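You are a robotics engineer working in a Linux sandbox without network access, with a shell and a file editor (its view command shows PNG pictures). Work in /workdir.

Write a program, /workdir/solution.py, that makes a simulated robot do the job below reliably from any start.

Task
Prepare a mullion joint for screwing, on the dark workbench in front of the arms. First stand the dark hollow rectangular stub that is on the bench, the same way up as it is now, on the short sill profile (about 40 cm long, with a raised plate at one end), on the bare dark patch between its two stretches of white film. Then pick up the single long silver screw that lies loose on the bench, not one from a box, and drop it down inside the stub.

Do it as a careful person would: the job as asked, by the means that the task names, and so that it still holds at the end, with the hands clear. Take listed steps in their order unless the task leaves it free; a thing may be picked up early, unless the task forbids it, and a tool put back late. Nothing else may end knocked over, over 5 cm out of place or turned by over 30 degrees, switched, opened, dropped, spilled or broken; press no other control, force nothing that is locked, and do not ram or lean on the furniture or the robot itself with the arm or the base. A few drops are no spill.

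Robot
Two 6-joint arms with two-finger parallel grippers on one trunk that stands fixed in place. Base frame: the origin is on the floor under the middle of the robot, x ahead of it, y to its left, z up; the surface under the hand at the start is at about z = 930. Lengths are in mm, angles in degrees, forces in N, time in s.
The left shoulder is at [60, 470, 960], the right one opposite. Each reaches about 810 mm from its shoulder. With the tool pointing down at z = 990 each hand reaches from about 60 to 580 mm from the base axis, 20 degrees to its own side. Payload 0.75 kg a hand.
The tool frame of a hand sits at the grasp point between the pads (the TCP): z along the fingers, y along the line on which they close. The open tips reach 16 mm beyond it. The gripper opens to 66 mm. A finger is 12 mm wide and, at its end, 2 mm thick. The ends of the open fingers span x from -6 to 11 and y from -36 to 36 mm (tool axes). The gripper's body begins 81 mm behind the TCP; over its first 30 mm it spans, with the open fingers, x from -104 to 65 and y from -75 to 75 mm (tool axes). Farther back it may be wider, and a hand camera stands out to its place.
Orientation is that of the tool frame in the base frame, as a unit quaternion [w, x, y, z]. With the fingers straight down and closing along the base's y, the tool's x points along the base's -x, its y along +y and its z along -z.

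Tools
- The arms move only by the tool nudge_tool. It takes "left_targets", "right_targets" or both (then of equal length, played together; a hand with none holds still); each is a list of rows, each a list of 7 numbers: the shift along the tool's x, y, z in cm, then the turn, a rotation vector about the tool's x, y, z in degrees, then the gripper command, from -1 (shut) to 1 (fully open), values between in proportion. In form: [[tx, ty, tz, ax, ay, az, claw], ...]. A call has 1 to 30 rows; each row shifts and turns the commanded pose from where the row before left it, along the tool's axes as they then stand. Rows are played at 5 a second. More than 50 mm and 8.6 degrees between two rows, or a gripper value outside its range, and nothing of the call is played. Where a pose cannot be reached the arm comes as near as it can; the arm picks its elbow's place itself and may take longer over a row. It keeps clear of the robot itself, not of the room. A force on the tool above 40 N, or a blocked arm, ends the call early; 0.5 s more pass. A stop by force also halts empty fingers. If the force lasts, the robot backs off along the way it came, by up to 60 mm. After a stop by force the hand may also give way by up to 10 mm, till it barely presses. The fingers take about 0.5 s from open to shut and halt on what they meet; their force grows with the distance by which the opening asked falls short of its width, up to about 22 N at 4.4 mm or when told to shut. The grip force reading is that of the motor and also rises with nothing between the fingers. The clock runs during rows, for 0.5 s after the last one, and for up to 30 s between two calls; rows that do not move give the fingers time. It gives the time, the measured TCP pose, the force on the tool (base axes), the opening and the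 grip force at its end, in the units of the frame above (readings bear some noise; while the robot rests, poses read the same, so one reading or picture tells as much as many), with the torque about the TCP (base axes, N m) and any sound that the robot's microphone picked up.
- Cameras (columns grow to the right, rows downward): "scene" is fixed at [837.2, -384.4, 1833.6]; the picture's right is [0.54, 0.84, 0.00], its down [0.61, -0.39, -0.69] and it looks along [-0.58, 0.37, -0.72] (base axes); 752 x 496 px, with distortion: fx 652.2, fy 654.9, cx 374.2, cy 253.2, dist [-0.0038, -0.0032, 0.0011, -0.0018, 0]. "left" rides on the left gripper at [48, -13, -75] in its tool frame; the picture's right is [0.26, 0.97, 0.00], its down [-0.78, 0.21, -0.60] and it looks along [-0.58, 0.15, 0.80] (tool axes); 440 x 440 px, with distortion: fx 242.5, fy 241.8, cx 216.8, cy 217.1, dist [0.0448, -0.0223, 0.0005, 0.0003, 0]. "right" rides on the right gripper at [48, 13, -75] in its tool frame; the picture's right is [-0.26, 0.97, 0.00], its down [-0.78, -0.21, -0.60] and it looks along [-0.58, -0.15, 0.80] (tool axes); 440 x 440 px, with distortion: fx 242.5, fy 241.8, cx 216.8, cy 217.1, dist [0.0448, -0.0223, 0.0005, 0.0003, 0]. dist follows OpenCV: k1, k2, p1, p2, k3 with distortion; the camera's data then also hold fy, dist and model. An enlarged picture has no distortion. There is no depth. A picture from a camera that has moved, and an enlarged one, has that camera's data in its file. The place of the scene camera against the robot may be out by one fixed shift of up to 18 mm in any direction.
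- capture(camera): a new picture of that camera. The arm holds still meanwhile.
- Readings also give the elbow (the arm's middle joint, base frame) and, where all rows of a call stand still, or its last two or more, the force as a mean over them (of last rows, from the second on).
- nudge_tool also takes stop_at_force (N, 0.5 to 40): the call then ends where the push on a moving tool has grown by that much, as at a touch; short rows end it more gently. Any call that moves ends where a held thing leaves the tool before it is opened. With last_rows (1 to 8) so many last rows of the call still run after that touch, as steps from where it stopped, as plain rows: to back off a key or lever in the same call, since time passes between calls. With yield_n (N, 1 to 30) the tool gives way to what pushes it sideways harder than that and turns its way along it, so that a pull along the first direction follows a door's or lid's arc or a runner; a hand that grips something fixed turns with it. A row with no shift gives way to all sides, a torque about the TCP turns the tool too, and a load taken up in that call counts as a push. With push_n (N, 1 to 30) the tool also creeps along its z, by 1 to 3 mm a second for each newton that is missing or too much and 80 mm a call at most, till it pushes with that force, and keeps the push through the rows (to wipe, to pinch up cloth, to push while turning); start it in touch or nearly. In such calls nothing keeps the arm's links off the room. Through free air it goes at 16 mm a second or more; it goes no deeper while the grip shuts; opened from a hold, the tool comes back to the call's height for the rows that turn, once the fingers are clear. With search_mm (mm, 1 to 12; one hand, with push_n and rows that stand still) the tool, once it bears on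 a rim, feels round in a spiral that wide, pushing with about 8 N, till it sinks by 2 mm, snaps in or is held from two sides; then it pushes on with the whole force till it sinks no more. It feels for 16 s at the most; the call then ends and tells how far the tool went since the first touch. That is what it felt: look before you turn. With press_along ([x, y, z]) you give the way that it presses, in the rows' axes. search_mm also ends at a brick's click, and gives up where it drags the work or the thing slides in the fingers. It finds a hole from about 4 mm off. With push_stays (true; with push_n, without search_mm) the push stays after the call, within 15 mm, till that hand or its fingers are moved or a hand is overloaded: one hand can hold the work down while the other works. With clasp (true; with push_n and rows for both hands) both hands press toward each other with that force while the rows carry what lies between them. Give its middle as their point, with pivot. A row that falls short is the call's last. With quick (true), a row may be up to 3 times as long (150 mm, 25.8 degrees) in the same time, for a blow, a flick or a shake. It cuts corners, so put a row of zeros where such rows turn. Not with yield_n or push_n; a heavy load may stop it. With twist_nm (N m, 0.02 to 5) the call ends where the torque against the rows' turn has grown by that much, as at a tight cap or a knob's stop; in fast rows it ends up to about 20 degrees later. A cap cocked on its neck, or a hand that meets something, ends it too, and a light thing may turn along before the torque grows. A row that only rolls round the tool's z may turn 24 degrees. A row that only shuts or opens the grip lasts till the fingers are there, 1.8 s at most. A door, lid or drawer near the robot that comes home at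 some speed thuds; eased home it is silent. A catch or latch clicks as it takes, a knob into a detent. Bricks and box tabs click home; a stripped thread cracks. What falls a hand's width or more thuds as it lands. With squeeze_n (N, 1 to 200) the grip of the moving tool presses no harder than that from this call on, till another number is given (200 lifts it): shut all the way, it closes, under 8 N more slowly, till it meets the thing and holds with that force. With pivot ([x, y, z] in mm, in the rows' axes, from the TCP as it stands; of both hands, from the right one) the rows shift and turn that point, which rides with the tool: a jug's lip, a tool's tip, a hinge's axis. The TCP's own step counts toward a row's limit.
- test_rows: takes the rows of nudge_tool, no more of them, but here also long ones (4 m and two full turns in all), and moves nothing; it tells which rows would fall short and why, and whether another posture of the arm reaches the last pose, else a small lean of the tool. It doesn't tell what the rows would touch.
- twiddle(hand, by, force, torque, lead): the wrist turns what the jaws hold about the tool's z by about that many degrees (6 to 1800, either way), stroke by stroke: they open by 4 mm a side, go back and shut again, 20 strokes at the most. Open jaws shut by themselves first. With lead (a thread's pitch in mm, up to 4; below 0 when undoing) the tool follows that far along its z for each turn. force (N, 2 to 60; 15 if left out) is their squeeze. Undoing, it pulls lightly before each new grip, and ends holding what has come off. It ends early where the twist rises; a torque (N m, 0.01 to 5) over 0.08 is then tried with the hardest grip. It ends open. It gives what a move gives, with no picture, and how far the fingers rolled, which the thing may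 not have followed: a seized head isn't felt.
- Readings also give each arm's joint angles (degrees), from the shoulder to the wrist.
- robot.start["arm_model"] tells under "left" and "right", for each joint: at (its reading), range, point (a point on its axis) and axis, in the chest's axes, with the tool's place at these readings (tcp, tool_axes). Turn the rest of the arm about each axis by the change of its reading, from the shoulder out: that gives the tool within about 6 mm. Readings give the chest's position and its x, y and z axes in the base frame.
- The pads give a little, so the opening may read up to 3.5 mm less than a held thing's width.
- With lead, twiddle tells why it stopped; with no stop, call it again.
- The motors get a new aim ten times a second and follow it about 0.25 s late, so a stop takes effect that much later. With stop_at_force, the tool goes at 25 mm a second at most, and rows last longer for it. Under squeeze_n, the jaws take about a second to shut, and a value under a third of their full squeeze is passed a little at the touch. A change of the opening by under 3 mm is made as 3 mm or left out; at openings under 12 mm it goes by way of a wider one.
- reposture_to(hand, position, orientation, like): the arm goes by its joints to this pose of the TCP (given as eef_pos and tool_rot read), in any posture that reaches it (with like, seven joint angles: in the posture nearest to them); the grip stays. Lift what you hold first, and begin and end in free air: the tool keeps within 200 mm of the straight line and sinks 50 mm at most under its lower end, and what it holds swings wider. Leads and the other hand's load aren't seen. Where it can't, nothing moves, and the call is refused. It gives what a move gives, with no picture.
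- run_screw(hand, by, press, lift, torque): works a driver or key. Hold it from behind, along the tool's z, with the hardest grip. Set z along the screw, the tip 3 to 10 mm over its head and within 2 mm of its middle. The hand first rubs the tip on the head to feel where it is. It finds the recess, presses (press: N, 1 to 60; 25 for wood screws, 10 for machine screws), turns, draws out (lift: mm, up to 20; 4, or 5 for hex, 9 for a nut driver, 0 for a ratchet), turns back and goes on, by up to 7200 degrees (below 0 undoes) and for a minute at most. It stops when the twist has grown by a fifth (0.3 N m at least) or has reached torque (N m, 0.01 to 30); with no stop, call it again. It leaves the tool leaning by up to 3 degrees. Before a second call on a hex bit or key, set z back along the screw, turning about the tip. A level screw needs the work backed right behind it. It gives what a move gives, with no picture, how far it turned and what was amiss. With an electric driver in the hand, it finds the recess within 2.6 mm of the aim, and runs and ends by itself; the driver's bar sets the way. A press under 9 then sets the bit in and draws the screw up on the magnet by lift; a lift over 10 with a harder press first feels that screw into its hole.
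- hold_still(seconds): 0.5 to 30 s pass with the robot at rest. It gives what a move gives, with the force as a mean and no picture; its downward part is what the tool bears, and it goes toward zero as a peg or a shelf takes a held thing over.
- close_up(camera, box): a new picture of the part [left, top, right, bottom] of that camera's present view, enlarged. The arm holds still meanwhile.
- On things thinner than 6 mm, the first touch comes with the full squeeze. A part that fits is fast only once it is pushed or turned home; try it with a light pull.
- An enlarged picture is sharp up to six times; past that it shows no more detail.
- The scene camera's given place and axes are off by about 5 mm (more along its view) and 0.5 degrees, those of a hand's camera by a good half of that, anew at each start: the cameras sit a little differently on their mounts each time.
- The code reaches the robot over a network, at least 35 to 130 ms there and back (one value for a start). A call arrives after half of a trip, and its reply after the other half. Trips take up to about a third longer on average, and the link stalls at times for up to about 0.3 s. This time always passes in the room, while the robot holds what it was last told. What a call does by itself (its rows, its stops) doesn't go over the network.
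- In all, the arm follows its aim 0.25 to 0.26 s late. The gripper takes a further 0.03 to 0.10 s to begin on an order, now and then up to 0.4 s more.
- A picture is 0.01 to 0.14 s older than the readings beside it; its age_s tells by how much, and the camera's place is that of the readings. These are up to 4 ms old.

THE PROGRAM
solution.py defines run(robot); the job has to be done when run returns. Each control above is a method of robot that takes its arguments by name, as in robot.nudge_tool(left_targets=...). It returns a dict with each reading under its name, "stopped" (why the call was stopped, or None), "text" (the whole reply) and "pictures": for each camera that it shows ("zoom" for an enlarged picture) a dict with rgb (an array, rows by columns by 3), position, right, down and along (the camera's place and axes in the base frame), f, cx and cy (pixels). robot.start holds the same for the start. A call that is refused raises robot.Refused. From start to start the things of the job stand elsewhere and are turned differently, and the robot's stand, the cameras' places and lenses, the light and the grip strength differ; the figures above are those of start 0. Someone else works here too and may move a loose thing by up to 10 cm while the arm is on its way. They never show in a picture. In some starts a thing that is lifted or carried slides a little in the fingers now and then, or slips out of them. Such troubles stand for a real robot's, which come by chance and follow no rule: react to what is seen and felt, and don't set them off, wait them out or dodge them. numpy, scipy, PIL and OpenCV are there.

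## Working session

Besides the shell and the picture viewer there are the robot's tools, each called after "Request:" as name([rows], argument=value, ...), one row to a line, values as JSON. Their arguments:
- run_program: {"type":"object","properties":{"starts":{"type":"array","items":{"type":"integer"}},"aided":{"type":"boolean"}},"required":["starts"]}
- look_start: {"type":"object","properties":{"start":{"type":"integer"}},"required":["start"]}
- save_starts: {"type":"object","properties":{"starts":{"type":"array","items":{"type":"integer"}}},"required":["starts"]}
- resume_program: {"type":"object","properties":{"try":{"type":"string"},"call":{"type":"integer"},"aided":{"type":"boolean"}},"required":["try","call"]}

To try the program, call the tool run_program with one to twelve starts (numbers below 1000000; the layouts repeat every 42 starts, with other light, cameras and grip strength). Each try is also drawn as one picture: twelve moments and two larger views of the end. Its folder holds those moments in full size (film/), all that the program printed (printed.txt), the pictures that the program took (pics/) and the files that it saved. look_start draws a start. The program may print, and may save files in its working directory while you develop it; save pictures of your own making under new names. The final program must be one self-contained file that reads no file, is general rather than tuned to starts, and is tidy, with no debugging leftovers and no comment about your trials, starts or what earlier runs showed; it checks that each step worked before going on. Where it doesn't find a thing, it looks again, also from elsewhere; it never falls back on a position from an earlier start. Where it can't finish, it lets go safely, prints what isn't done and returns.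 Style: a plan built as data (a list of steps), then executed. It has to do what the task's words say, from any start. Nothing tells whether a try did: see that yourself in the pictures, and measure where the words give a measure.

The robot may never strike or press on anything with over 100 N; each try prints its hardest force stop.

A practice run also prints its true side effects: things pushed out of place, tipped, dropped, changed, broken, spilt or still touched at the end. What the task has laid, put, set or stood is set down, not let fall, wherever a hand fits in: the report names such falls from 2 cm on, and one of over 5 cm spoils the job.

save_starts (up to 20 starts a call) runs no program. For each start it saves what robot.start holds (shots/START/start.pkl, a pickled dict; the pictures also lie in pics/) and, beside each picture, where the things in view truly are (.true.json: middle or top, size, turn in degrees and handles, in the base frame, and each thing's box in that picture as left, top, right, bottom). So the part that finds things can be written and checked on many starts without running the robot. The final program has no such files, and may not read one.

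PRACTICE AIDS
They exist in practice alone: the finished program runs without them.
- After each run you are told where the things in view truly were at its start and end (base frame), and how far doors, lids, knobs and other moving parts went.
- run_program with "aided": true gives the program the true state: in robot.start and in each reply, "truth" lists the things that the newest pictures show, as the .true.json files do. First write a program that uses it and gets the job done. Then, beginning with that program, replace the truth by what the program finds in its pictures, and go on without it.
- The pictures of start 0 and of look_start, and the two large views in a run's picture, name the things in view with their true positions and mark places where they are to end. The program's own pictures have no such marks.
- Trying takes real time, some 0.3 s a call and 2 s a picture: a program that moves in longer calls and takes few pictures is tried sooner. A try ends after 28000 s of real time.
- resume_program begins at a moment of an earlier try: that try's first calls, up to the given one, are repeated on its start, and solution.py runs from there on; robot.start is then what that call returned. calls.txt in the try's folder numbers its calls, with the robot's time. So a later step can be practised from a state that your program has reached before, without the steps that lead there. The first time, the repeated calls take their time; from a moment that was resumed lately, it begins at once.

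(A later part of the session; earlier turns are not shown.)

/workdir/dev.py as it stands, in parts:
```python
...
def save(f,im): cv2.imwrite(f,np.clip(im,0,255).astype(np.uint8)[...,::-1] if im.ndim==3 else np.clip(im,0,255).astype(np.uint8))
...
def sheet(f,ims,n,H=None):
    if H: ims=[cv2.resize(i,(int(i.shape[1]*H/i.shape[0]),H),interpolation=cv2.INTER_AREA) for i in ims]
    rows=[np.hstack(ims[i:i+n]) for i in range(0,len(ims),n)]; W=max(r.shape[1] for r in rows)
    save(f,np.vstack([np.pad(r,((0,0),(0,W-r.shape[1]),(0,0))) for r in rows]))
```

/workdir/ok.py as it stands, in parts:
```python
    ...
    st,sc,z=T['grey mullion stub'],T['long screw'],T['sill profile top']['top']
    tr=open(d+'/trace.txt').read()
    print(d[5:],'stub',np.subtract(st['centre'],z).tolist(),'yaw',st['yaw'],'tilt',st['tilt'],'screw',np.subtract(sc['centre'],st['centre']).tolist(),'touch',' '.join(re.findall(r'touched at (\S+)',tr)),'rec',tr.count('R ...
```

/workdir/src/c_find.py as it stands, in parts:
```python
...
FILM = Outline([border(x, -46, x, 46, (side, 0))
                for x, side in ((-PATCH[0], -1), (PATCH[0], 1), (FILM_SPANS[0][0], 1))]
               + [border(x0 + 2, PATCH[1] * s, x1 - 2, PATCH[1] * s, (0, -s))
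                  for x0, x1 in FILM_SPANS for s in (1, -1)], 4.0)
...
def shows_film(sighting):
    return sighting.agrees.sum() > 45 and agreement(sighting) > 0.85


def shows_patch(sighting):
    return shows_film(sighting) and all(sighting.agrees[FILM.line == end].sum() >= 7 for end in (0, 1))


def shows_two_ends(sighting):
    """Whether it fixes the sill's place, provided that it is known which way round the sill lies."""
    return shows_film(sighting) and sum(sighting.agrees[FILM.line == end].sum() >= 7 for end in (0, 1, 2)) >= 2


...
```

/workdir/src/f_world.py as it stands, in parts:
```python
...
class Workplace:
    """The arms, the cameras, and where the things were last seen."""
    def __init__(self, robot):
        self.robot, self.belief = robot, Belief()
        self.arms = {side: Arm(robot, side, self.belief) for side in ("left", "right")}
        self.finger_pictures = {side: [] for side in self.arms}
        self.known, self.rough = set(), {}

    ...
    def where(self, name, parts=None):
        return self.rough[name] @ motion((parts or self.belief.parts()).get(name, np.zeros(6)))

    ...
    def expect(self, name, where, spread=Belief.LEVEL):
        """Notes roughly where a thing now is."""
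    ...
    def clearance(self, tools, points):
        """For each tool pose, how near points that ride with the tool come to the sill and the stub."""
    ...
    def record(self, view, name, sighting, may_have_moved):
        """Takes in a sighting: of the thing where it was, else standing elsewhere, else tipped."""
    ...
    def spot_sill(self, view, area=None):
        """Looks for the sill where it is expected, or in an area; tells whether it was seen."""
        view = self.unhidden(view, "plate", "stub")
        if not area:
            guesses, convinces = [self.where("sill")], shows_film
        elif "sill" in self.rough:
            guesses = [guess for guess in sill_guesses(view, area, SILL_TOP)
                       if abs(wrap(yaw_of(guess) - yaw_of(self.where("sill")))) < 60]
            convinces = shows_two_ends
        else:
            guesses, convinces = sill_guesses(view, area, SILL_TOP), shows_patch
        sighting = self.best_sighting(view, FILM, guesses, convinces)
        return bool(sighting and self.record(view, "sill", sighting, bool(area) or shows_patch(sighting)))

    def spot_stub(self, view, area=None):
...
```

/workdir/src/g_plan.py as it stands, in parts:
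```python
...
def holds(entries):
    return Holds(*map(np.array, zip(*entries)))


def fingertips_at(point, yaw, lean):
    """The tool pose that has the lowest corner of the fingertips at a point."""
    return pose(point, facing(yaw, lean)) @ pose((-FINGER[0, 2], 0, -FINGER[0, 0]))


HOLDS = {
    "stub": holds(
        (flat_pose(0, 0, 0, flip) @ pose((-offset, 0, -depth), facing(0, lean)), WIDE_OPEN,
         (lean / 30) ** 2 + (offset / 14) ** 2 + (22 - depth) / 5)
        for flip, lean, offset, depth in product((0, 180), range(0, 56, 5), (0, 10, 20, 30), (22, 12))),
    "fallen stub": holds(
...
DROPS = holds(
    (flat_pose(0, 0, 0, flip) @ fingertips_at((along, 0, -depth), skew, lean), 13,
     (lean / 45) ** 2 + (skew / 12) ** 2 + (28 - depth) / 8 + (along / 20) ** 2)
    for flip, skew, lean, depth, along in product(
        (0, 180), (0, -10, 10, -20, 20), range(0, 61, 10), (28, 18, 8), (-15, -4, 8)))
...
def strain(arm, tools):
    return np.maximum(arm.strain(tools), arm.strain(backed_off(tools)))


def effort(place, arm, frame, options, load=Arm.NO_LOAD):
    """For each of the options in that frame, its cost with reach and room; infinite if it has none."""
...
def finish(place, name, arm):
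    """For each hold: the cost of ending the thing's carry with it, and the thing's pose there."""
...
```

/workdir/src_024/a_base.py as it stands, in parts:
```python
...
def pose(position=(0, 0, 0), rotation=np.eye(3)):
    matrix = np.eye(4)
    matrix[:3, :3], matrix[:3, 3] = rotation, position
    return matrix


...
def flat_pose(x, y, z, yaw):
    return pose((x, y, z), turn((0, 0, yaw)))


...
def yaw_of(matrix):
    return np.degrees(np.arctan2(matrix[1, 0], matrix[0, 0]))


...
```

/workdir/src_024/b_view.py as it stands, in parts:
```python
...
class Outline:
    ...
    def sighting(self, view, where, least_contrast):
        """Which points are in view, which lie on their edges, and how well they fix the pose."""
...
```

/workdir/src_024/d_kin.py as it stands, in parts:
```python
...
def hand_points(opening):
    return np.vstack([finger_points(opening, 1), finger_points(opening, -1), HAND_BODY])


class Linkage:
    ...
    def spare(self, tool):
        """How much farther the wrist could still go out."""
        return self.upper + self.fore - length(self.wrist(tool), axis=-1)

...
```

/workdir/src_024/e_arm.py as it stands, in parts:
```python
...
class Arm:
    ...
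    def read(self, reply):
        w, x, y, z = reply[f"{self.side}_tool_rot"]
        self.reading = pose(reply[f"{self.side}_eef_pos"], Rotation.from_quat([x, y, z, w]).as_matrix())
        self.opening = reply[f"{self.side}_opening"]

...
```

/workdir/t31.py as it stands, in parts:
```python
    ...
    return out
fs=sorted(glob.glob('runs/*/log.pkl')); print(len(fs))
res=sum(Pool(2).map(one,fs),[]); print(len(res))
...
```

Request:
run_program(starts=[153,154,157,158], aided=true)

```text
start 153: the program ran to its end; ended at 219 s after 123 calls; force stops 0; side effects: none; picture: runs/027_start153/film.png
truly, at the start (base frame, mm): grey mullion stub middle [335.0, 3.0, 955.0], turned -132.0 degrees; sill profile top top [550.0, 40.0, 975.0], turned 180.0 degrees; long screw middle [445.0, -141.0, 934.0], turned 33.0 degrees; grey mullion stub bore top [338.0, 6.0, 930.0], turned -132.0 degrees; sill end channel middle [548.0, 153.0, 959.0], slid to 9.0 (shut 0.0, open 20.0); front sill screw middle [550.0, -150.0, 964.0], turned 180.0 degrees; rear sill screw middle [550.0, -210.0, 964.0], turned 180.0 degrees; short sill profile middle [550.0, -50.0, 952.0], turned 180.0 degrees; grey air screwdriver spindle middle [585.0, -269.0, 951.0], turned to 0.0 degrees (shut 0.0, open 360.0); grey air screwdriver direction switch middle [560.0, -390.0, 953.0], slid to 0.0 (shut 0.0, open 12.0)
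truly, at the end (base frame, mm): grey mullion stub middle [545.0, 59.0, 1000.0], turned -6.0 degrees; sill profile top top [550.0, 40.0, 975.0], turned 180.0 degrees; long screw middle [545.0, 57.0, 978.0], turned 177.0 degrees; scrap tin middle [560.0, -530.0, 960.0], turned 180.0 degrees; grey air screwdriver direction switch middle [560.0, -390.0, 953.0], slid to 0.0 (shut 0.0, open 12.0); hand screwdriver middle [645.0, 449.0, 945.0], turned -12.0 degrees; grey air screwdriver middle [673.0, -359.0, 947.0], turned 90.0 degrees; black-topped battery middle [574.0, -674.0, 953.0], turned -95.0 degrees; grey air screwdriver trigger middle [624.0, -357.0, 950.0], slid to -0.0 (shut 0.0, open 6.0); second connector near cheek middle [630.0, 318.0, 947.0], slid to 3.2 (shut 0.0, open 3.0); second connector screw middle [630.0, 300.0, 959.0], turned to 1800.0 degrees (shut 0.0, open 1800.0); mullion connector middle [630.0, 300.0, 945.0], turned 180.0 degrees; second connector far cheek middle [630.0, 281.0, 947.0], slid to 3.2 (shut 0.0, open 3.0)
truly, parts that move: sill end channel slides from 0 (shut) to 20 (open) mm: 9 at the start, 9 to 9 on the way, 9 at the end; grey air screwdriver spindle turns from 0 (shut) to 360 (open) degrees: 0 at the start, 0 to 0 on the way, 0 at the end; grey air screwdriver direction switch slides from 0 (shut) to 12 (open) mm: 0 at the start, 0 to 0 on the way, 0 at the end; second connector screw turns from 0 (shut) to 1800 (open) degrees: 1800 at the start, 1800 to 1800 on the way, 1800 at the end; second connector near cheek slides from 0 (shut) to 3 (open) mm: 3.2 at the start, 3.2 to 3.2 on the way, 3.2 at the end; second connector far cheek slides from 0 (shut) to 3 (open) mm: 3.2 at the start, 3.2 to 3.2 on the way, 3.2 at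 the end; grey air screwdriver trigger slides from 0 (shut) to 6 (open) mm: -0 at the start, -0 to -0 on the way, -0 at the end; spray bottle trigger turns from 0 (shut) to 20 (open) degrees: -0 at the start, -0 to -0 on the way, -0 at the end
PROBE shifted stub -36 -39
PROBE shifted sill -32 -6
PROBE shifted screw 73 -65
Done: find the sill and the stub
Done: have the stub the right way up
Done: stand the stub on the bare patch
Done: find the screw
Done: drop the screw into the stub
Done: take the hands clear

start 154: the program ran to its end; ended at 264 s after 123 calls; force stops 0; side effects: none; picture: runs/027_start154/film.png
truly, at the start (base frame, mm): grey mullion stub middle [374.0, -91.0, 955.0], turned -92.0 degrees; sill profile top top [550.0, 40.0, 975.0], turned 180.0 degrees; long screw middle [441.0, -166.0, 934.0], turned -40.0 degrees; front sill screw middle [550.0, -150.0, 964.0], turned 180.0 degrees; hand screwdriver middle [645.0, 449.0, 945.0], turned -12.0 degrees; short sill profile middle [550.0, -50.0, 952.0], turned 180.0 degrees; grey air screwdriver spindle middle [585.0, -269.0, 951.0], turned to 0.0 degrees (shut 0.0, open 360.0); second connector near cheek middle [630.0, 319.0, 947.0], slid to 3.2 (shut 0.0, open 3.0); second connector screw middle [630.0, 300.0, 959.0], turned to 1800.0 degrees (shut 0.0, open 1800.0); mullion connector middle [630.0, 300.0, 945.0], turned 180.0 degrees; second connector far cheek middle [630.0, 281.0, 947.0], slid to 3.2 (shut 0.0, open 3.0)
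truly, at the end (base frame, mm): grey mullion stub middle [556.0, 122.0, 1000.0], turned -2.0 degrees; sill profile top top [550.0, 40.0, 975.0], turned 180.0 degrees; long screw middle [550.0, 123.0, 979.0], turned -3.0 degrees; grey mullion stub bore top [552.0, 122.0, 975.0], turned -2.0 degrees; scrap tin middle [560.0, -530.0, 960.0], turned -180.0 degrees; grey air screwdriver direction switch middle [560.0, -390.0, 953.0], slid to 0.0 (shut 0.0, open 12.0); aluminium scrap middle [560.0, -549.0, 939.0], turned -90.0 degrees; hand screwdriver middle [645.0, 449.0, 945.0], turned -12.0 degrees; grey air screwdriver middle [673.0, -359.0, 947.0], turned 90.0 degrees; black-topped battery middle [575.0, -673.0, 953.0], turned -95.0 degrees; grey air screwdriver trigger middle [624.0, -356.0, 950.0], slid to -0.0 (shut 0.0, open 6.0); rear sill screw middle [550.0, -210.0, 964.0], turned 180.0 degrees; second connector near cheek middle [630.0, 319.0, 947.0], slid to 3.2 (shut 0.0, open 3.0); second connector screw middle [630.0, 300.0, 959.0], turned to 1800.0 degrees (shut 0.0, open 1800.0); mullion connector middle [630.0, 300.0, 945.0], turned 180.0 degrees; second connector far cheek middle [630.0, 281.0, 947.0], slid to 3.2 (shut 0.0, open 3.0)
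truly, parts that move: grey air screwdriver spindle turns from 0 (shut) to 360 (open) degrees: 0 at the start, 0 to 0 on the way, 0 at the end; second connector near cheek slides from 0 (shut) to 3 (open) mm: 3.2 at the start, 3.2 to 3.2 on the way, 3.2 at the end; second connector screw turns from 0 (shut) to 1800 (open) degrees: 1800 at the start, 1800 to 1800 on the way, 1800 at the end; second connector far cheek slides from 0 (shut) to 3 (open) mm: 3.2 at the start, 3.2 to 3.2 on the way, 3.2 at the end; grey air screwdriver trigger slides from 0 (shut) to 6 (open) mm: -0 at the start, -0 to -0 on the way, -0 at the end; sill end channel slides from 0 (shut) to 20 (open) mm: 9 at the start, 9 to 9 on the way, 9 at the end; grey air screwdriver direction switch slides from 0 (shut) to 12 (open) mm: 0 at the start, 0 to 0 on the way, 0 at the end
PROBE shifted stub -36 86
PROBE shifted sill 67 -3
PROBE shifted screw 34 85
Trying to drop the screw into the stub: the screw is not to be seen where it was
Trying to drop the screw into the stub: the screw is not to be seen where it was
Done: find the sill and the stub
Done: have the stub the right way up
Done: stand the stub on the bare patch
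Done: find the screw
Done: drop the screw into the stub
Done: take the hands clear

start 157: the program ran to its end; ended at 253 s after 152 calls; force stops 0; side effects: none; picture: runs/027_start157/film.png
truly, at the start (base frame, mm): grey mullion stub middle [387.0, 15.0, 955.0], turned 63.0 degrees; sill profile top top [600.0, 90.0, 975.0], turned 180.0 degrees; long screw middle [453.0, -96.0, 934.0], turned -125.0 degrees; grey mullion stub bore top [385.0, 11.0, 930.0], turned 63.0 degrees; front sill screw middle [600.0, -100.0, 964.0], turned 180.0 degrees; rear sill screw middle [600.0, -160.0, 964.0], turned 180.0 degrees; sill end channel middle [598.0, 204.0, 959.0], slid to 9.0 (shut 0.0, open 20.0); short sill profile middle [600.0, 0.0, 952.0], turned 180.0 degrees; grey air screwdriver spindle middle [635.0, -219.0, 951.0], turned to 0.0 degrees (shut 0.0, open 360.0)
truly, at the end (base frame, mm): grey mullion stub middle [602.0, 105.0, 1000.0], turned 175.0 degrees; sill profile top top [600.0, 90.0, 975.0], turned 180.0 degrees; long screw middle [597.0, 104.0, 979.0], turned -6.0 degrees; grey mullion stub bore top [606.0, 104.0, 975.0], turned 175.0 degrees; scrap tin middle [610.0, -480.0, 960.0], turned -180.0 degrees; grey air screwdriver direction switch middle [610.0, -340.0, 953.0], slid to 0.0 (shut 0.0, open 12.0); black-topped battery middle [625.0, -623.0, 953.0], turned -95.0 degrees
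truly, parts that move: sill end channel slides from 0 (shut) to 20 (open) mm: 9 at the start, 9 to 9 on the way, 9 at the end; grey air screwdriver spindle turns from 0 (shut) to 360 (open) degrees: 0 at the start, 0 to 0 on the way, 0 at the end; grey air screwdriver direction switch slides from 0 (shut) to 12 (open) mm: 0 at the start, 0 to 0 on the way, 0 at the end; grey air screwdriver trigger slides from 0 (shut) to 6 (open) mm: -0 at the start, -0 to -0 on the way, -0 at the end; second connector far cheek slides from 0 (shut) to 3 (open) mm: 3.2 at the start, 3.2 to 3.2 on the way, 3.2 at the end; spray bottle trigger turns from 0 (shut) to 20 (open) degrees: -0 at the start, -0 to -0 on the way, -0 at the end
PROBE shifted stub -46 55
PROBE shifted sill 37 -46
Trying to stand the stub on the bare patch: stopped in row 5 (left hand): the held thing left the tool; the commanded pose is now the measured one
PROBE shifted screw -58 -16
Done: find the sill and the stub
Done: have the stub the right way up
Done: stand the stub on the bare patch
Done: find the screw
Done: drop the screw into the stub
Done: take the hands clear

start 158: the program ran to its end; ended at 141 s after 78 calls; force stops 0; side effects: none; picture: runs/027_start158/film.png
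truly, at the start (base frame, mm): grey mullion stub middle [442.0, 60.0, 955.0], turned -173.0 degrees; sill profile top top [600.0, 90.0, 975.0], turned 180.0 degrees; long screw middle [475.0, -85.0, 934.0], turned -49.0 degrees; grey mullion stub bore top [446.0, 60.0, 930.0], turned -173.0 degrees; scrap tin middle [610.0, -480.0, 960.0], turned -180.0 degrees; aluminium scrap middle [610.0, -499.0, 939.0], turned -90.0 degrees; grey air screwdriver direction switch middle [610.0, -340.0, 953.0], slid to 0.0 (shut 0.0, open 12.0); sill end channel middle [598.0, 204.0, 959.0], slid to 9.0 (shut 0.0, open 20.0); black-topped battery middle [625.0, -623.0, 953.0], turned -95.0 degrees; short sill profile middle [600.0, 0.0, 952.0], turned 180.0 degrees; grey air screwdriver middle [723.0, -309.0, 947.0], turned 90.0 degrees
truly, at the end (base frame, mm): grey mullion stub middle [603.0, 104.0, 1000.0], turned 175.0 degrees; sill profile top top [600.0, 90.0, 975.0], turned 180.0 degrees; long screw middle [599.0, 104.0, 979.0], turned -5.0 degrees; grey mullion stub bore top [607.0, 104.0, 975.0], turned 175.0 degrees; scrap tin middle [610.0, -480.0, 960.0], turned -180.0 degrees; aluminium scrap middle [610.0, -499.0, 939.0], turned -90.0 degrees; grey air screwdriver direction switch middle [610.0, -340.0, 953.0], slid to 0.0 (shut 0.0, open 12.0); black-topped battery middle [625.0, -623.0, 953.0], turned -95.0 degrees; grey air screwdriver middle [723.0, -309.0, 947.0], turned 90.0 degrees
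truly, parts that move: grey air screwdriver direction switch slides from 0 (shut) to 12 (open) mm: 0 at the start, 0 to 0 on the way, 0 at the end; sill end channel slides from 0 (shut) to 20 (open) mm: 9 at the start, 9 to 9 on the way, 9 at the end; second connector near cheek slides from 0 (shut) to 3 (open) mm: 3.2 at the start, 3.2 to 3.2 on the way, 3.2 at the end; second connector far cheek slides from 0 (shut) to 3 (open) mm: 3.2 at the start, 3.2 to 3.2 on the way, 3.2 at the end; grey air screwdriver spindle turns from 0 (shut) to 360 (open) degrees: 0 at the start, 0 to 0 on the way, 0 at the end; grey air screwdriver trigger slides from 0 (shut) to 6 (open) mm: -0 at the start, -0 to -0 on the way, -0 at the end
PROBE shifted stub -57 -11
PROBE shifted sill -75 50
Trying to stand the stub on the bare patch: the stub is not to be seen where it was
PROBE shifted screw -55 22
Done: find the sill and the stub
Done: have the stub the right way up
Done: stand the stub on the bare patch
Done: find the screw
Done: drop the screw into the stub
Done: take the hands clear
```

```bash
cd /workdir && python - <<'E'
def sub(f,a,b):
    s=open(f).read(); assert s.count(a)==1,(f,a,s.count(a)); open(f,'w').write(s.replace(a,b))
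c='src/c_find.py'; h='src/h_job.py'; f='src/f_world.py'
sub(c,'''def shows_patch(sighting):
    return shows_film(sighting) and all(sighting.agrees[FILM.line == end].sum() >= 7 for end in (0, 1))
''','''def film_ends_in(sighting):
    return {end for end in (0, 1, 2) if sighting.agrees[FILM.line == end].sum() >= 7}


def shows_patch(sighting):
    return shows_film(sighting) and film_ends_in(sighting) >= {0, 1}
''')
sub(c,'''sum(sighting.agrees[FILM.line == end].sum() >= 7 for end in (0, 1, 2)) >= 2''','''len(film_ends_in(sighting)) >= 2''')
sub(f,'''        return bool(sighting and self.record(view, "sill", sighting, bool(area) or shows_patch(sighting)))
''','''        recorded = sighting and self.record(view, "sill", sighting, bool(area) or shows_patch(sighting))
        return bool(recorded and film_ends_in(sighting))
''')
E
./mk.sh probe2
```

```text
1530 solution.py
```

Request:
run_program(starts=[154,159,160], aided=true)

```text
start 154: the program ran to its end; ended at 262 s after 123 calls; force stops 0; side effects: none; picture: runs/028_start154/film.png
truly, at the start (base frame, mm): grey mullion stub middle [374.0, -91.0, 955.0], turned -92.0 degrees; sill profile top top [550.0, 40.0, 975.0], turned 180.0 degrees; long screw middle [441.0, -166.0, 934.0], turned -40.0 degrees; front sill screw middle [550.0, -150.0, 964.0], turned 180.0 degrees; hand screwdriver middle [645.0, 449.0, 945.0], turned -12.0 degrees; short sill profile middle [550.0, -50.0, 952.0], turned 180.0 degrees; grey air screwdriver spindle middle [585.0, -269.0, 951.0], turned to 0.0 degrees (shut 0.0, open 360.0); second connector near cheek middle [630.0, 319.0, 947.0], slid to 3.2 (shut 0.0, open 3.0); second connector screw middle [630.0, 300.0, 959.0], turned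 to 1800.0 degrees (shut 0.0, open 1800.0); mullion connector middle [630.0, 300.0, 945.0], turned 180.0 degrees; second connector far cheek middle [630.0, 281.0, 947.0], slid to 3.2 (shut 0.0, open 3.0)
truly, at the end (base frame, mm): grey mullion stub middle [556.0, 119.0, 1000.0], turned -2.0 degrees; sill profile top top [550.0, 42.0, 975.0], turned -180.0 degrees; long screw middle [548.0, 118.0, 979.0], turned 5.0 degrees; grey mullion stub bore top [552.0, 119.0, 975.0], turned -2.0 degrees; scrap tin middle [560.0, -530.0, 960.0], turned -180.0 degrees; grey air screwdriver direction switch middle [560.0, -390.0, 953.0], slid to 0.0 (shut 0.0, open 12.0); aluminium scrap middle [560.0, -549.0, 939.0], turned -90.0 degrees; hand screwdriver middle [645.0, 449.0, 945.0], turned -12.0 degrees; grey air screwdriver middle [673.0, -359.0, 947.0], turned 90.0 degrees; black-topped battery middle [575.0, -673.0, 953.0], turned -95.0 degrees; grey air screwdriver trigger middle [624.0, -356.0, 950.0], slid to -0.0 (shut 0.0, open 6.0); rear sill screw middle [550.0, -208.0, 964.0], turned -180.0 degrees; second connector near cheek middle [630.0, 319.0, 947.0], slid to 3.2 (shut 0.0, open 3.0); second connector screw middle [630.0, 300.0, 959.0], turned to 1800.0 degrees (shut 0.0, open 1800.0); mullion connector middle [630.0, 300.0, 945.0], turned 180.0 degrees; second connector far cheek middle [630.0, 281.0, 947.0], slid to 3.2 (shut 0.0, open 3.0)
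truly, parts that move: grey air screwdriver spindle turns from 0 (shut) to 360 (open) degrees: 0 at the start, 0 to 0 on the way, 0 at the end; second connector near cheek slides from 0 (shut) to 3 (open) mm: 3.2 at the start, 3.2 to 3.2 on the way, 3.2 at the end; second connector screw turns from 0 (shut) to 1800 (open) degrees: 1800 at the start, 1800 to 1800 on the way, 1800 at the end; second connector far cheek slides from 0 (shut) to 3 (open) mm: 3.2 at the start, 3.2 to 3.2 on the way, 3.2 at the end; grey air screwdriver trigger slides from 0 (shut) to 6 (open) mm: -0 at the start, -0 to -0 on the way, -0 at the end; sill end channel slides from 0 (shut) to 20 (open) mm: 9 at the start, 9 to 9 on the way, 9 at the end; grey air screwdriver direction switch slides from 0 (shut) to 12 (open) mm: 0 at the start, 0 to 0 on the way, 0 at the end
PROBE shifted stub -36 86
PROBE shifted sill 67 -3
Trying to stand the stub on the bare patch: stopped in row 8 (left hand): the held thing left the tool; the commanded pose is now the measured one
PROBE shifted screw 34 85
Trying to drop the screw into the stub: the screw is not to be seen where it was
Done: find the sill and the stub
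Done: have the stub the right way up
Done: stand the stub on the bare patch
Done: find the screw
Done: drop the screw into the stub
Done: take the hands clear

start 159: the program ran to its end; ended at 158 s after 82 calls; force stops 0; side effects: none; picture: runs/028_start159/film.png
truly, at the start (base frame, mm): grey mullion stub middle [487.0, 107.0, 955.0], turned 94.0 degrees; sill profile top top [650.0, 40.0, 975.0], turned 180.0 degrees; long screw middle [548.0, -149.0, 934.0], turned 148.0 degrees; grey mullion stub bore top [487.0, 103.0, 930.0], turned 94.0 degrees; front sill screw middle [650.0, -150.0, 964.0], turned 180.0 degrees; short sill profile middle [650.0, -50.0, 952.0], turned 180.0 degrees; sill end channel middle [648.0, 153.0, 959.0], slid to 9.0 (shut 0.0, open 20.0)
truly, at the end (base frame, mm): grey mullion stub middle [652.0, 17.0, 1000.0], turned 161.0 degrees; sill profile top top [650.0, 40.0, 975.0], turned 180.0 degrees; long screw middle [548.0, -149.0, 934.0], turned 148.0 degrees; grey mullion stub bore top [656.0, 16.0, 975.0], turned 161.0 degrees; scrap tin middle [660.0, -530.0, 960.0], turned 180.0 degrees; grey air screwdriver direction switch middle [660.0, -390.0, 953.0], slid to 0.0 (shut 0.0, open 12.0)
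truly, parts that move: sill end channel slides from 0 (shut) to 20 (open) mm: 9 at the start, 9 to 9 on the way, 9 at the end; second connector far cheek slides from 0 (shut) to 3 (open) mm: 3.2 at the start, 3.2 to 3.2 on the way, 3.2 at the end; second connector screw turns from 0 (shut) to 1800 (open) degrees: 1800 at the start, 1800 to 1800 on the way, 1800 at the end; second connector near cheek slides from 0 (shut) to 3 (open) mm: 3.2 at the start, 3.2 to 3.2 on the way, 3.2 at the end; grey air screwdriver spindle turns from 0 (shut) to 360 (open) degrees: 0 at the start, 0 to 0 on the way, 0 at the end; grey air screwdriver trigger slides from 0 (shut) to 6 (open) mm: -0 at the start, -0 to -0 on the way, -0 at the end; grey air screwdriver direction switch slides from 0 (shut) to 12 (open) mm: 0 at the start, 0 to 0 on the way, 0 at the end
PROBE shifted stub -41 -53
PROBE shifted sill -34 -2
Trying to drop the screw into the stub: no hand can take the screw to its goal from where it is
Trying to drop the screw into the stub: no hand can take the screw to its goal from where it is
Trying to drop the screw into the stub: no hand can take the screw to its goal from where it is
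Trying to drop the screw into the stub: no hand can take the screw to its goal from where it is
Trying to drop the screw into the stub: no hand can take the screw to its goal from where it is
Trying to drop the screw into the stub: no hand can take the screw to its goal from where it is
Trying to drop the screw into the stub: no hand can take the screw to its goal from where it is
Done: find the sill and the stub
Done: have the stub the right way up
Done: stand the stub on the bare patch
NOT DONE: find the screw
NOT DONE: drop the screw into the stub
Done: take the hands clear

start 160: the program ran to its end; ended at 132 s after 76 calls; force stops 0; side effects: none; picture: runs/028_start160/film.png
truly, at the start (base frame, mm): grey mullion stub middle [403.0, -179.0, 955.0], turned 2.0 degrees; sill profile top top [650.0, -60.0, 975.0], turned 180.0 degrees; long screw middle [505.0, -240.0, 934.0], turned -33.0 degrees; grey mullion stub bore top [399.0, -179.0, 930.0], turned 2.0 degrees; front sill screw middle [650.0, -250.0, 964.0], turned 180.0 degrees; rear sill screw middle [650.0, -310.0, 964.0], turned 180.0 degrees; short sill profile middle [650.0, -150.0, 952.0], turned 180.0 degrees
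truly, at the end (base frame, mm): grey mullion stub middle [648.0, -44.0, 1000.0], turned 15.0 degrees; sill profile top top [650.0, -60.0, 975.0], turned 180.0 degrees; long screw middle [649.0, -38.0, 977.0], turned 6.0 degrees; grey air screwdriver direction switch middle [660.0, -490.0, 953.0], slid to 0.0 (shut 0.0, open 12.0); rear sill screw middle [650.0, -310.0, 964.0], turned 180.0 degrees
truly, parts that move: grey air screwdriver direction switch slides from 0 (shut) to 12 (open) mm: 0 at the start, 0 to 0 on the way, 0 at the end; grey air screwdriver spindle turns from 0 (shut) to 360 (open) degrees: 0 at the start, 0 to 0 on the way, 0 at the end; sill end channel slides from 0 (shut) to 20 (open) mm: 9 at the start, 9 to 9 on the way, 9 at the end; grey air screwdriver trigger slides from 0 (shut) to 6 (open) mm: -0 at the start, -0 to -0 on the way, -0 at the end; spray bottle trigger turns from 0 (shut) to 20 (open) degrees: -0 at the start, -0 to -0 on the way, -0 at the end; second connector screw turns from 0 (shut) to 1800 (open) degrees: 1800 at the start, 1800 to 1800 on the way, 1800 at the end; second connector near cheek slides from 0 (shut) to 3 (open) mm: 3.2 at the start, 3.2 to 3.2 on the way, 3.2 at the end; second connector far cheek slides from 0 (shut) to 3 (open) mm: 3.2 at the start, 3.2 to 3.2 on the way, 3.2 at the end
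PROBE shifted stub -12 -33
PROBE shifted sill -37 -30
PROBE shifted screw -19 -82
Done: find the sill and the stub
Done: have the stub the right way up
Done: stand the stub on the bare patch
Done: find the screw
Done: drop the screw into the stub
Done: take the hands clear
```

```bash
cd /workdir && for s in 154 159; do echo "== $s"; awk '/PROBE sill/{f=1} f' runs/028_start$s/trace.txt | grep -E 'film|record sill|CHECK_SILL|CONFIRM' | cut -c1-140 | head -16; done; cat > t32.py <<'E'
exec(open('dev.py').read())
import re
ims=[]
for d in ('runs/028_start154','runs/028_start159'):
    L=pickle.load(open(d+'/log.pkl','rb'))
    t=open(d+'/trace.txt').read(); t=t[t.index('PROBE sill'):]
    i=int(re.search(r'(\d+) +\S+ +CHECK_SILL',t).group(1))
    ims.append(L[i][2]['pictures']['scene']['rgb'])
save('v/a.png',np.hstack(ims))
E
python t32.py
```

```text
== 154
 23  57.6 CONFIRM stub
 25  57.6     nosight scene film
 25  57.6     nosight scene film
 25  57.6   CHECK_SILL True
 27  67.2 CONFIRM stub
 29  67.2     nosight scene film
 29  67.2     nosight scene film
 29  67.2   CHECK_SILL True
 41  95.5 CONFIRM stub
 43  95.5     nosight scene film
 43  95.5     nosight scene film
 43  95.5   CHECK_SILL True
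 69 132.2 CONFIRM stub
 70 132.2     sight left film seen 0.25 agr 0.96 n 51
 70 132.2     record sill False pre [-17.5   0.1  -0.3  -0.1  -0.2  -1.9] post [-17.5   0.1  -0.3  -0.1  -0.2  -1.9] [556.1 124.9 975.0 y87.
 71 132.2     nosight scene film
== 159
 16  43.6 CONFIRM stub
 17  43.6     sight left film seen 0.55 agr 0.92 n 108
 17  43.6     record sill True pre [-14.7  -2.5   0.9   0.6   0.4   0.9] post [-14.9  -1.1  -0.5   0.4   0.3   0.6] [651.0 27.8 975.0 y91.0]
 18  46.4 CONFIRM stub
 19  46.4     sight left film seen 0.47 agr 0.91 n 91
 19  46.4     record sill True pre [-8.5 -1.3  0.7  0.4  0.4 -0.1] post [-8.2 -1.1  0.   0.4  0.3 -0. ] [652.4 27.4 975.0 y91.1] [-0.9 -0.  
 43  82.8 CONFIRM stub
 44  82.8     nosight left film
 45  82.8     nosight scene film
 45  82.8     nosight scene film
 45  82.8   CHECK_SILL True
 50 105.5     sight right film seen 0.50 agr 0.92 n 98
 50 105.5     record sill True pre [-0.   6.1 -1.8  0.   0.1  2.1] post [ 1.5  5.2  3.   0.2 -0.5  1.7] [653.3 28.6 975.0 y91.2] [ 0.2  0.3 
 58 118.8     sight right film seen 0.50 agr 0.90 n 96
 58 118.8     record sill True pre [-0.6  1.7  0.2 -0.1  0.   0.9] post [-0.2  1.6  0.5 -0.1 -0.1  0.8] [653.5 28.9 975.0 y91.1] [ 0.2  0.4 
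 61 121.0     sight right film seen 0.51 agr 0.92 n 100
```

View /workdir/v/a.png

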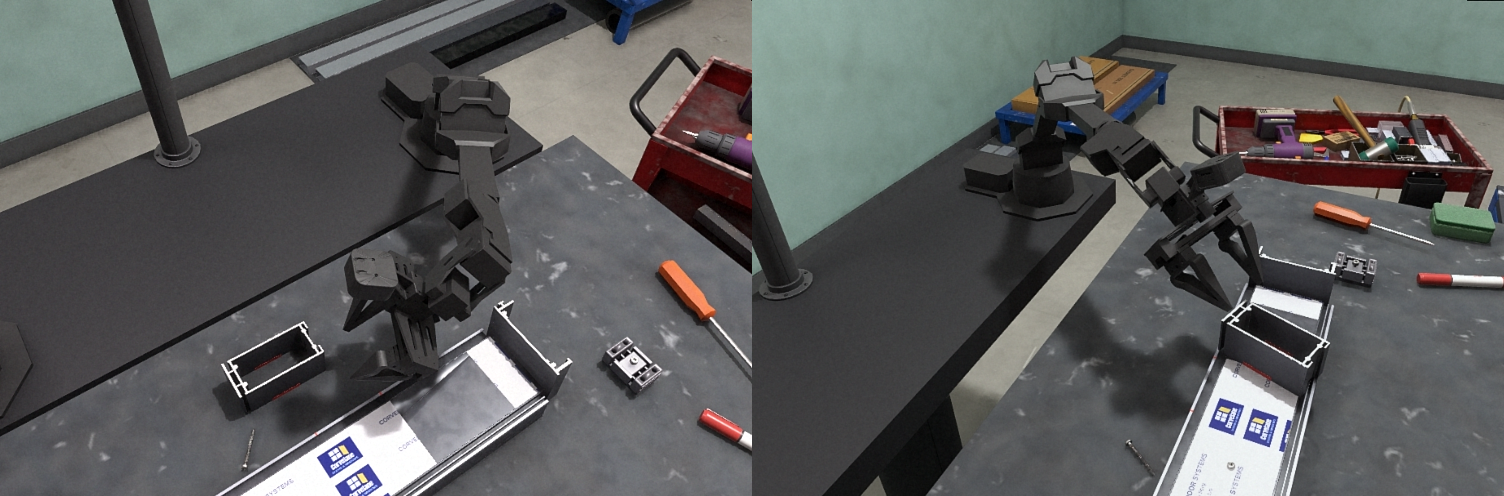

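```bash
cd /workdir && grep -E ' leg |near \[\(|record stub' runs/028_start159/trace.txt | cut -c1-200 | tail -12; cat > t33.py <<'E'
exec(open('dev.py').read())
L=pickle.load(open('runs/028_start159/log.pkl','rb'))
class R: start=L[0][2]
p=Workplace(R)
for sy in (28,61):
  p.expect('sill',flat_pose(653,sy,975,91)); p.expect('stub',flat_pose(653,sy-5,1025,161+1)); p.expect('screw',flat_pose(550,-149,933.5,148))
  for a in p.arms.values():
    print(sy,a.side,'pick',effort(p,a,p.where('screw'),HOLDS['screw']).min(),'drop',effort(p,a,p.where('stub'),DROPS).min())
E
python t33.py
```

```text
 50 105.5     record stub False pre [   1.7   -8.4   -3.6    0.2   -0.5 -177.8] post [   1.7   -8.4   -3.6    0.2   -0.5 -177.8] [652.2 18.9 1025.0 y161.0] [ 0.2 -0.1 -0.3  3.4 -2.5 -3.   0.   1.9  0.
 51 105.5     near [('0.62', '[553.9 -140.7 933.5 y148.3]'), ('0.59', '[554.4 -139.9 933.5 y150.2]')]
 58 118.8     record stub False pre [   3.9   -4.4   -0.3   -0.    -0.1 -178.8] post [   3.9   -4.4   -0.3   -0.    -0.1 -178.8] [653.1 20.2 1025.0 y161.1] [ 0.2  0.3 -0.4  2.9 -2.5 -3.5  0.   1.9  0.
 59 118.8     near [('0.64', '[553.6 -141.0 933.5 y146.1]'), ('0.64', '[553.3 -141.5 933.5 y150.5]'), ('0.63', '[553.9 -140.6 933.5 y147.3]')]
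 61 121.0     record stub False pre [   3.7   -4.2   -0.2   -0.1   -0.1 -178.6] post [   3.7   -4.2   -0.2   -0.1   -0.1 -178.6] [653.3 20.5 1025.0 y161.2] [ 0.2  0.4 -0.6  2.8 -2.4 -3.7  0.   1.9  0.
 62 121.0     near [('0.68', '[553.3 -141.3 933.5 y141.8]'), ('0.65', '[554.2 -140.3 933.5 y146.2]'), ('0.63', '[554.5 -139.6 933.5 y143.5]')]
 69 134.7     record stub False pre [   4.6   -2.8   -0.    -0.    -0.  -179.4] post [   4.6   -2.8   -0.    -0.    -0.  -179.4] [653.5 20.9 1025.0 y161.2] [ 0.2  0.5 -0.8  2.8 -2.3 -3.8  0.   1.9  0.
 70 134.7     near [('0.63', '[554.1 -141.5 933.5 y142.6]'), ('0.62', '[554.4 -140.4 933.5 y146.8]')]
 72 137.2     record stub False pre [   5.    -2.5    0.1   -0.    -0.  -179.6] post [   5.    -2.5    0.1   -0.    -0.  -179.6] [653.7 21.1 1025.0 y161.2] [ 0.1  0.5 -0.9  2.8 -2.3 -3.9  0.   1.9  0.
 73 137.2     near [('0.67', '[553.9 -141.4 933.5 y151.7]'), ('0.64', '[553.1 -141.5 933.5 y142.5]'), ('0.64', '[554.1 -140.4 933.5 y147.5]')]
 80 151.3     record stub False pre [   4.2   -2.9   -0.    -0.    -0.  -179.8] post [   4.2   -2.9   -0.    -0.    -0.  -179.8] [653.8 21.2 1025.0 y161.2] [ 0.1  0.6 -0.9  2.8 -2.2 -3.9  0.   1.9  0.
 81 151.3     near [('0.65', '[553.6 -141.9 933.5 y143.7]'), ('0.64', '[554.4 -140.4 933.5 y146.0]'), ('0.64', '[554.1 -140.8 933.5 y148.0]')]
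28 left pick inf drop inf
28 right pick 6.436864278921221 drop inf
61 left pick inf drop 14.250928229427196
61 right pick 6.428451680504056 drop inf
```

```bash
cd /workdir && cat > t34.py <<'E'
exec(open('dev.py').read())
import glob
Z=Counter()
for f in glob.glob('shots/*/*scene*.true.json')+glob.glob('shots/*/pics/*scene*.true.json'):
    t=json.load(open(f)); t=t if isinstance(t,list) else t.get('things',t)
    for x in t:
        if x['name']=='sill profile top': Z[tuple(x['top'][:2])]+=1
print(sorted(Z.items()))
L=pickle.load(open('runs/028_start159/log.pkl','rb'))
class R: start=L[0][2]
p=Workplace(R)
for (x,y) in sorted(Z):
  if x<600 or y>150: continue
  p.expect('sill',flat_pose(x,y+21,975,90)); p.known.discard('stub')
  best=min(((c.min(),a.side,e[c.argmin()]) for a in p.arms.values() for c,e in [finish(p,'stub',a)]),key=lambda e:e[0])
  out=[]
  for dx in (0,5,10,15,20):
    w=[]
    for dy,dyaw in product((-6,6),(-6,0,6)):
      p.expect('stub',pose((dx,dy,0))@p.where('sill')@best[2]@flat_pose(0,0,0,dyaw))
      w.append(min(effort(p,a,p.where('stub'),DROPS).min() for a in p.arms.values()))
    out.append(max(w))
  print(x,y,best[1],'%.1f'%best[0],round(yaw_of(best[2])),np.array(out))
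E
python t34.py
```

```text
[((550.0, 40.0), 9), ((550.0, 140.0), 6), ((550.0, 190.0), 4), ((550.0, 240.0), 17), ((550.0, 290.0), 2), ((600.0, -10.0), 3), ((600.0, 90.0), 7), ((600.0, 190.0), 2), ((600.0, 240.0), 1), ((650.0, -60.0), 2), ((650.0, 40.0), 3), ((650.0, 140.0), 4)]
600.0 -10.0 left 3.8 80 [inf inf inf inf inf]
600.0 90.0 left 1.4 -90 [10.4 10.5 10.7 10.9 11.2]
650.0 -60.0 right 4.3 -80 [inf inf inf inf inf]
650.0 40.0 left 3.4 -100 [46.3  inf  inf  inf  inf]
650.0 140.0 left 1.3 90 [10.4 10.7 11.  11.4 12.1]
```

```bash
cd /workdir && cat > t35.py <<'E'
exec(open('dev.py').read())
L=pickle.load(open('runs/028_start159/log.pkl','rb'))
class R: start=L[0][2]
p=Workplace(R)
a=p.arms['left']; print(a.linkage.upper,a.linkage.fore,a.linkage.hand)
OPT=list(product((0,180),(0,-10,10,-20,20,-30,30,-40,40),range(0,81,10),(28,18,8,0,-6),(-25,-15,-4,8)))
BIG=holds((flat_pose(0,0,0,flip)@fingertips_at((along,0,-depth),skew,lean),13,(lean/45)**2+(skew/12)**2+(28-depth)/8+(along/20)**2) for flip,skew,lean,depth,along in OPT)
for (x,y,side,yaws) in ((600,-10,'left',(-4,-10,-16,-22)),(600,-10,'right',(4,10,16,22)),(650,-60,'right',(4,10,16,22)),(650,40,'left',(-4,-10,-16,-22))):
  p.expect('sill',flat_pose(x,y+21,975,90)); a=p.arms[side]
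  for yaw in yaws:
    p.expect('stub',flat_pose(x+5,y+16+(-6 if side=='left' else 6),1025,yaw))
    c=effort(p,a,p.where('stub'),DROPS); s=strain(a,p.where('stub')@DROPS.poses)
    b=effort(p,a,p.where('stub'),BIG); k=b.argmin(); T=p.where('stub')@BIG.poses[k]
    print(x,y,side,yaw,'now %.1f (%d reach, %d ok)'%(c.min(),np.isfinite(s).sum(),np.isfinite(c).sum()),'big %.1f'%b.min(),OPT[k],'spare %.0f'%a.linkage.spare(T),'room %.1f'%p.clearance(T,hand_points(13)),np.isfinite(b).sum())
E
python t35.py
```

```text
305.86067089444504 299.96656480347934 199.81406356910918
600 -10 left -4 now inf (25 reach, 0 ok) big 12.4 (0, -10, 60, -6, -15) spare 24 room 8.8 59
600 -10 left -10 now 27.9 (35 reach, 1 ok) big 11.1 (0, -10, 60, -6, -15) spare 35 room 8.8 62
600 -10 left -16 now 16.3 (46 reach, 3 ok) big 10.5 (0, 0, 60, -6, -15) spare 30 room 10.8 72
600 -10 left -22 now 12.8 (55 reach, 5 ok) big 10.0 (0, 0, 60, -6, -4) spare 30 room 10.8 68
600 -10 right 4 now inf (18 reach, 0 ok) big 13.0 (0, 10, 70, -6, -4) spare 31 room 6.0 48
600 -10 right 10 now inf (27 reach, 0 ok) big 11.8 (0, 10, 60, -6, -15) spare 27 room 8.8 54
600 -10 right 16 now 25.5 (35 reach, 1 ok) big 11.5 (0, 10, 60, -6, -4) spare 26 room 8.8 67
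600 -10 right 22 now 18.7 (44 reach, 3 ok) big 10.4 (0, 0, 60, -6, -15) spare 31 room 10.8 71
650 -60 right 4 now inf (20 reach, 0 ok) big 12.9 (0, 10, 60, -6, -25) spare 26 room 8.8 44
650 -60 right 10 now 43.9 (27 reach, 1 ok) big 11.8 (0, 10, 60, -6, -15) spare 27 room 8.8 54
650 -60 right 16 now 24.7 (36 reach, 2 ok) big 11.3 (0, 0, 60, 0, -15) spare 25 room 6.3 60
650 -60 right 22 now 23.3 (41 reach, 3 ok) big 10.7 (0, 0, 60, -6, -15) spare 31 room 10.8 68
650 40 left -4 now inf (27 reach, 0 ok) big 11.8 (0, -10, 60, -6, -15) spare 26 room 8.8 53
650 40 left -10 now 25.7 (35 reach, 1 ok) big 11.5 (0, -10, 60, -6, -15) spare 35 room 8.8 60
650 40 left -16 now 19.8 (43 reach, 3 ok) big 10.4 (0, 0, 60, -6, -15) spare 31 room 10.8 61
650 40 left -22 now 15.4 (53 reach, 4 ok) big 10.4 (0, 0, 60, -6, -4) spare 28 room 10.8 64
```

```bash
cd /workdir && cat > t36.py <<'E'
exec(open('dev.py').read())
import sys
ims=[]
for d in sys.argv[1:]:
    L=pickle.load(open(d+'/log.pkl','rb'))
    r=[r for k,kw,r in L if k=='capture' and kw['camera']!='scene'][-1]
    im=list(r['pictures'].values())[0]['rgb'][:270,80:400]
    ims.append((255*(im/255)**0.65))
sheet('v/a.png',ims,6)
E
python t36.py runs/024_start*
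```

```text
(no output)
```

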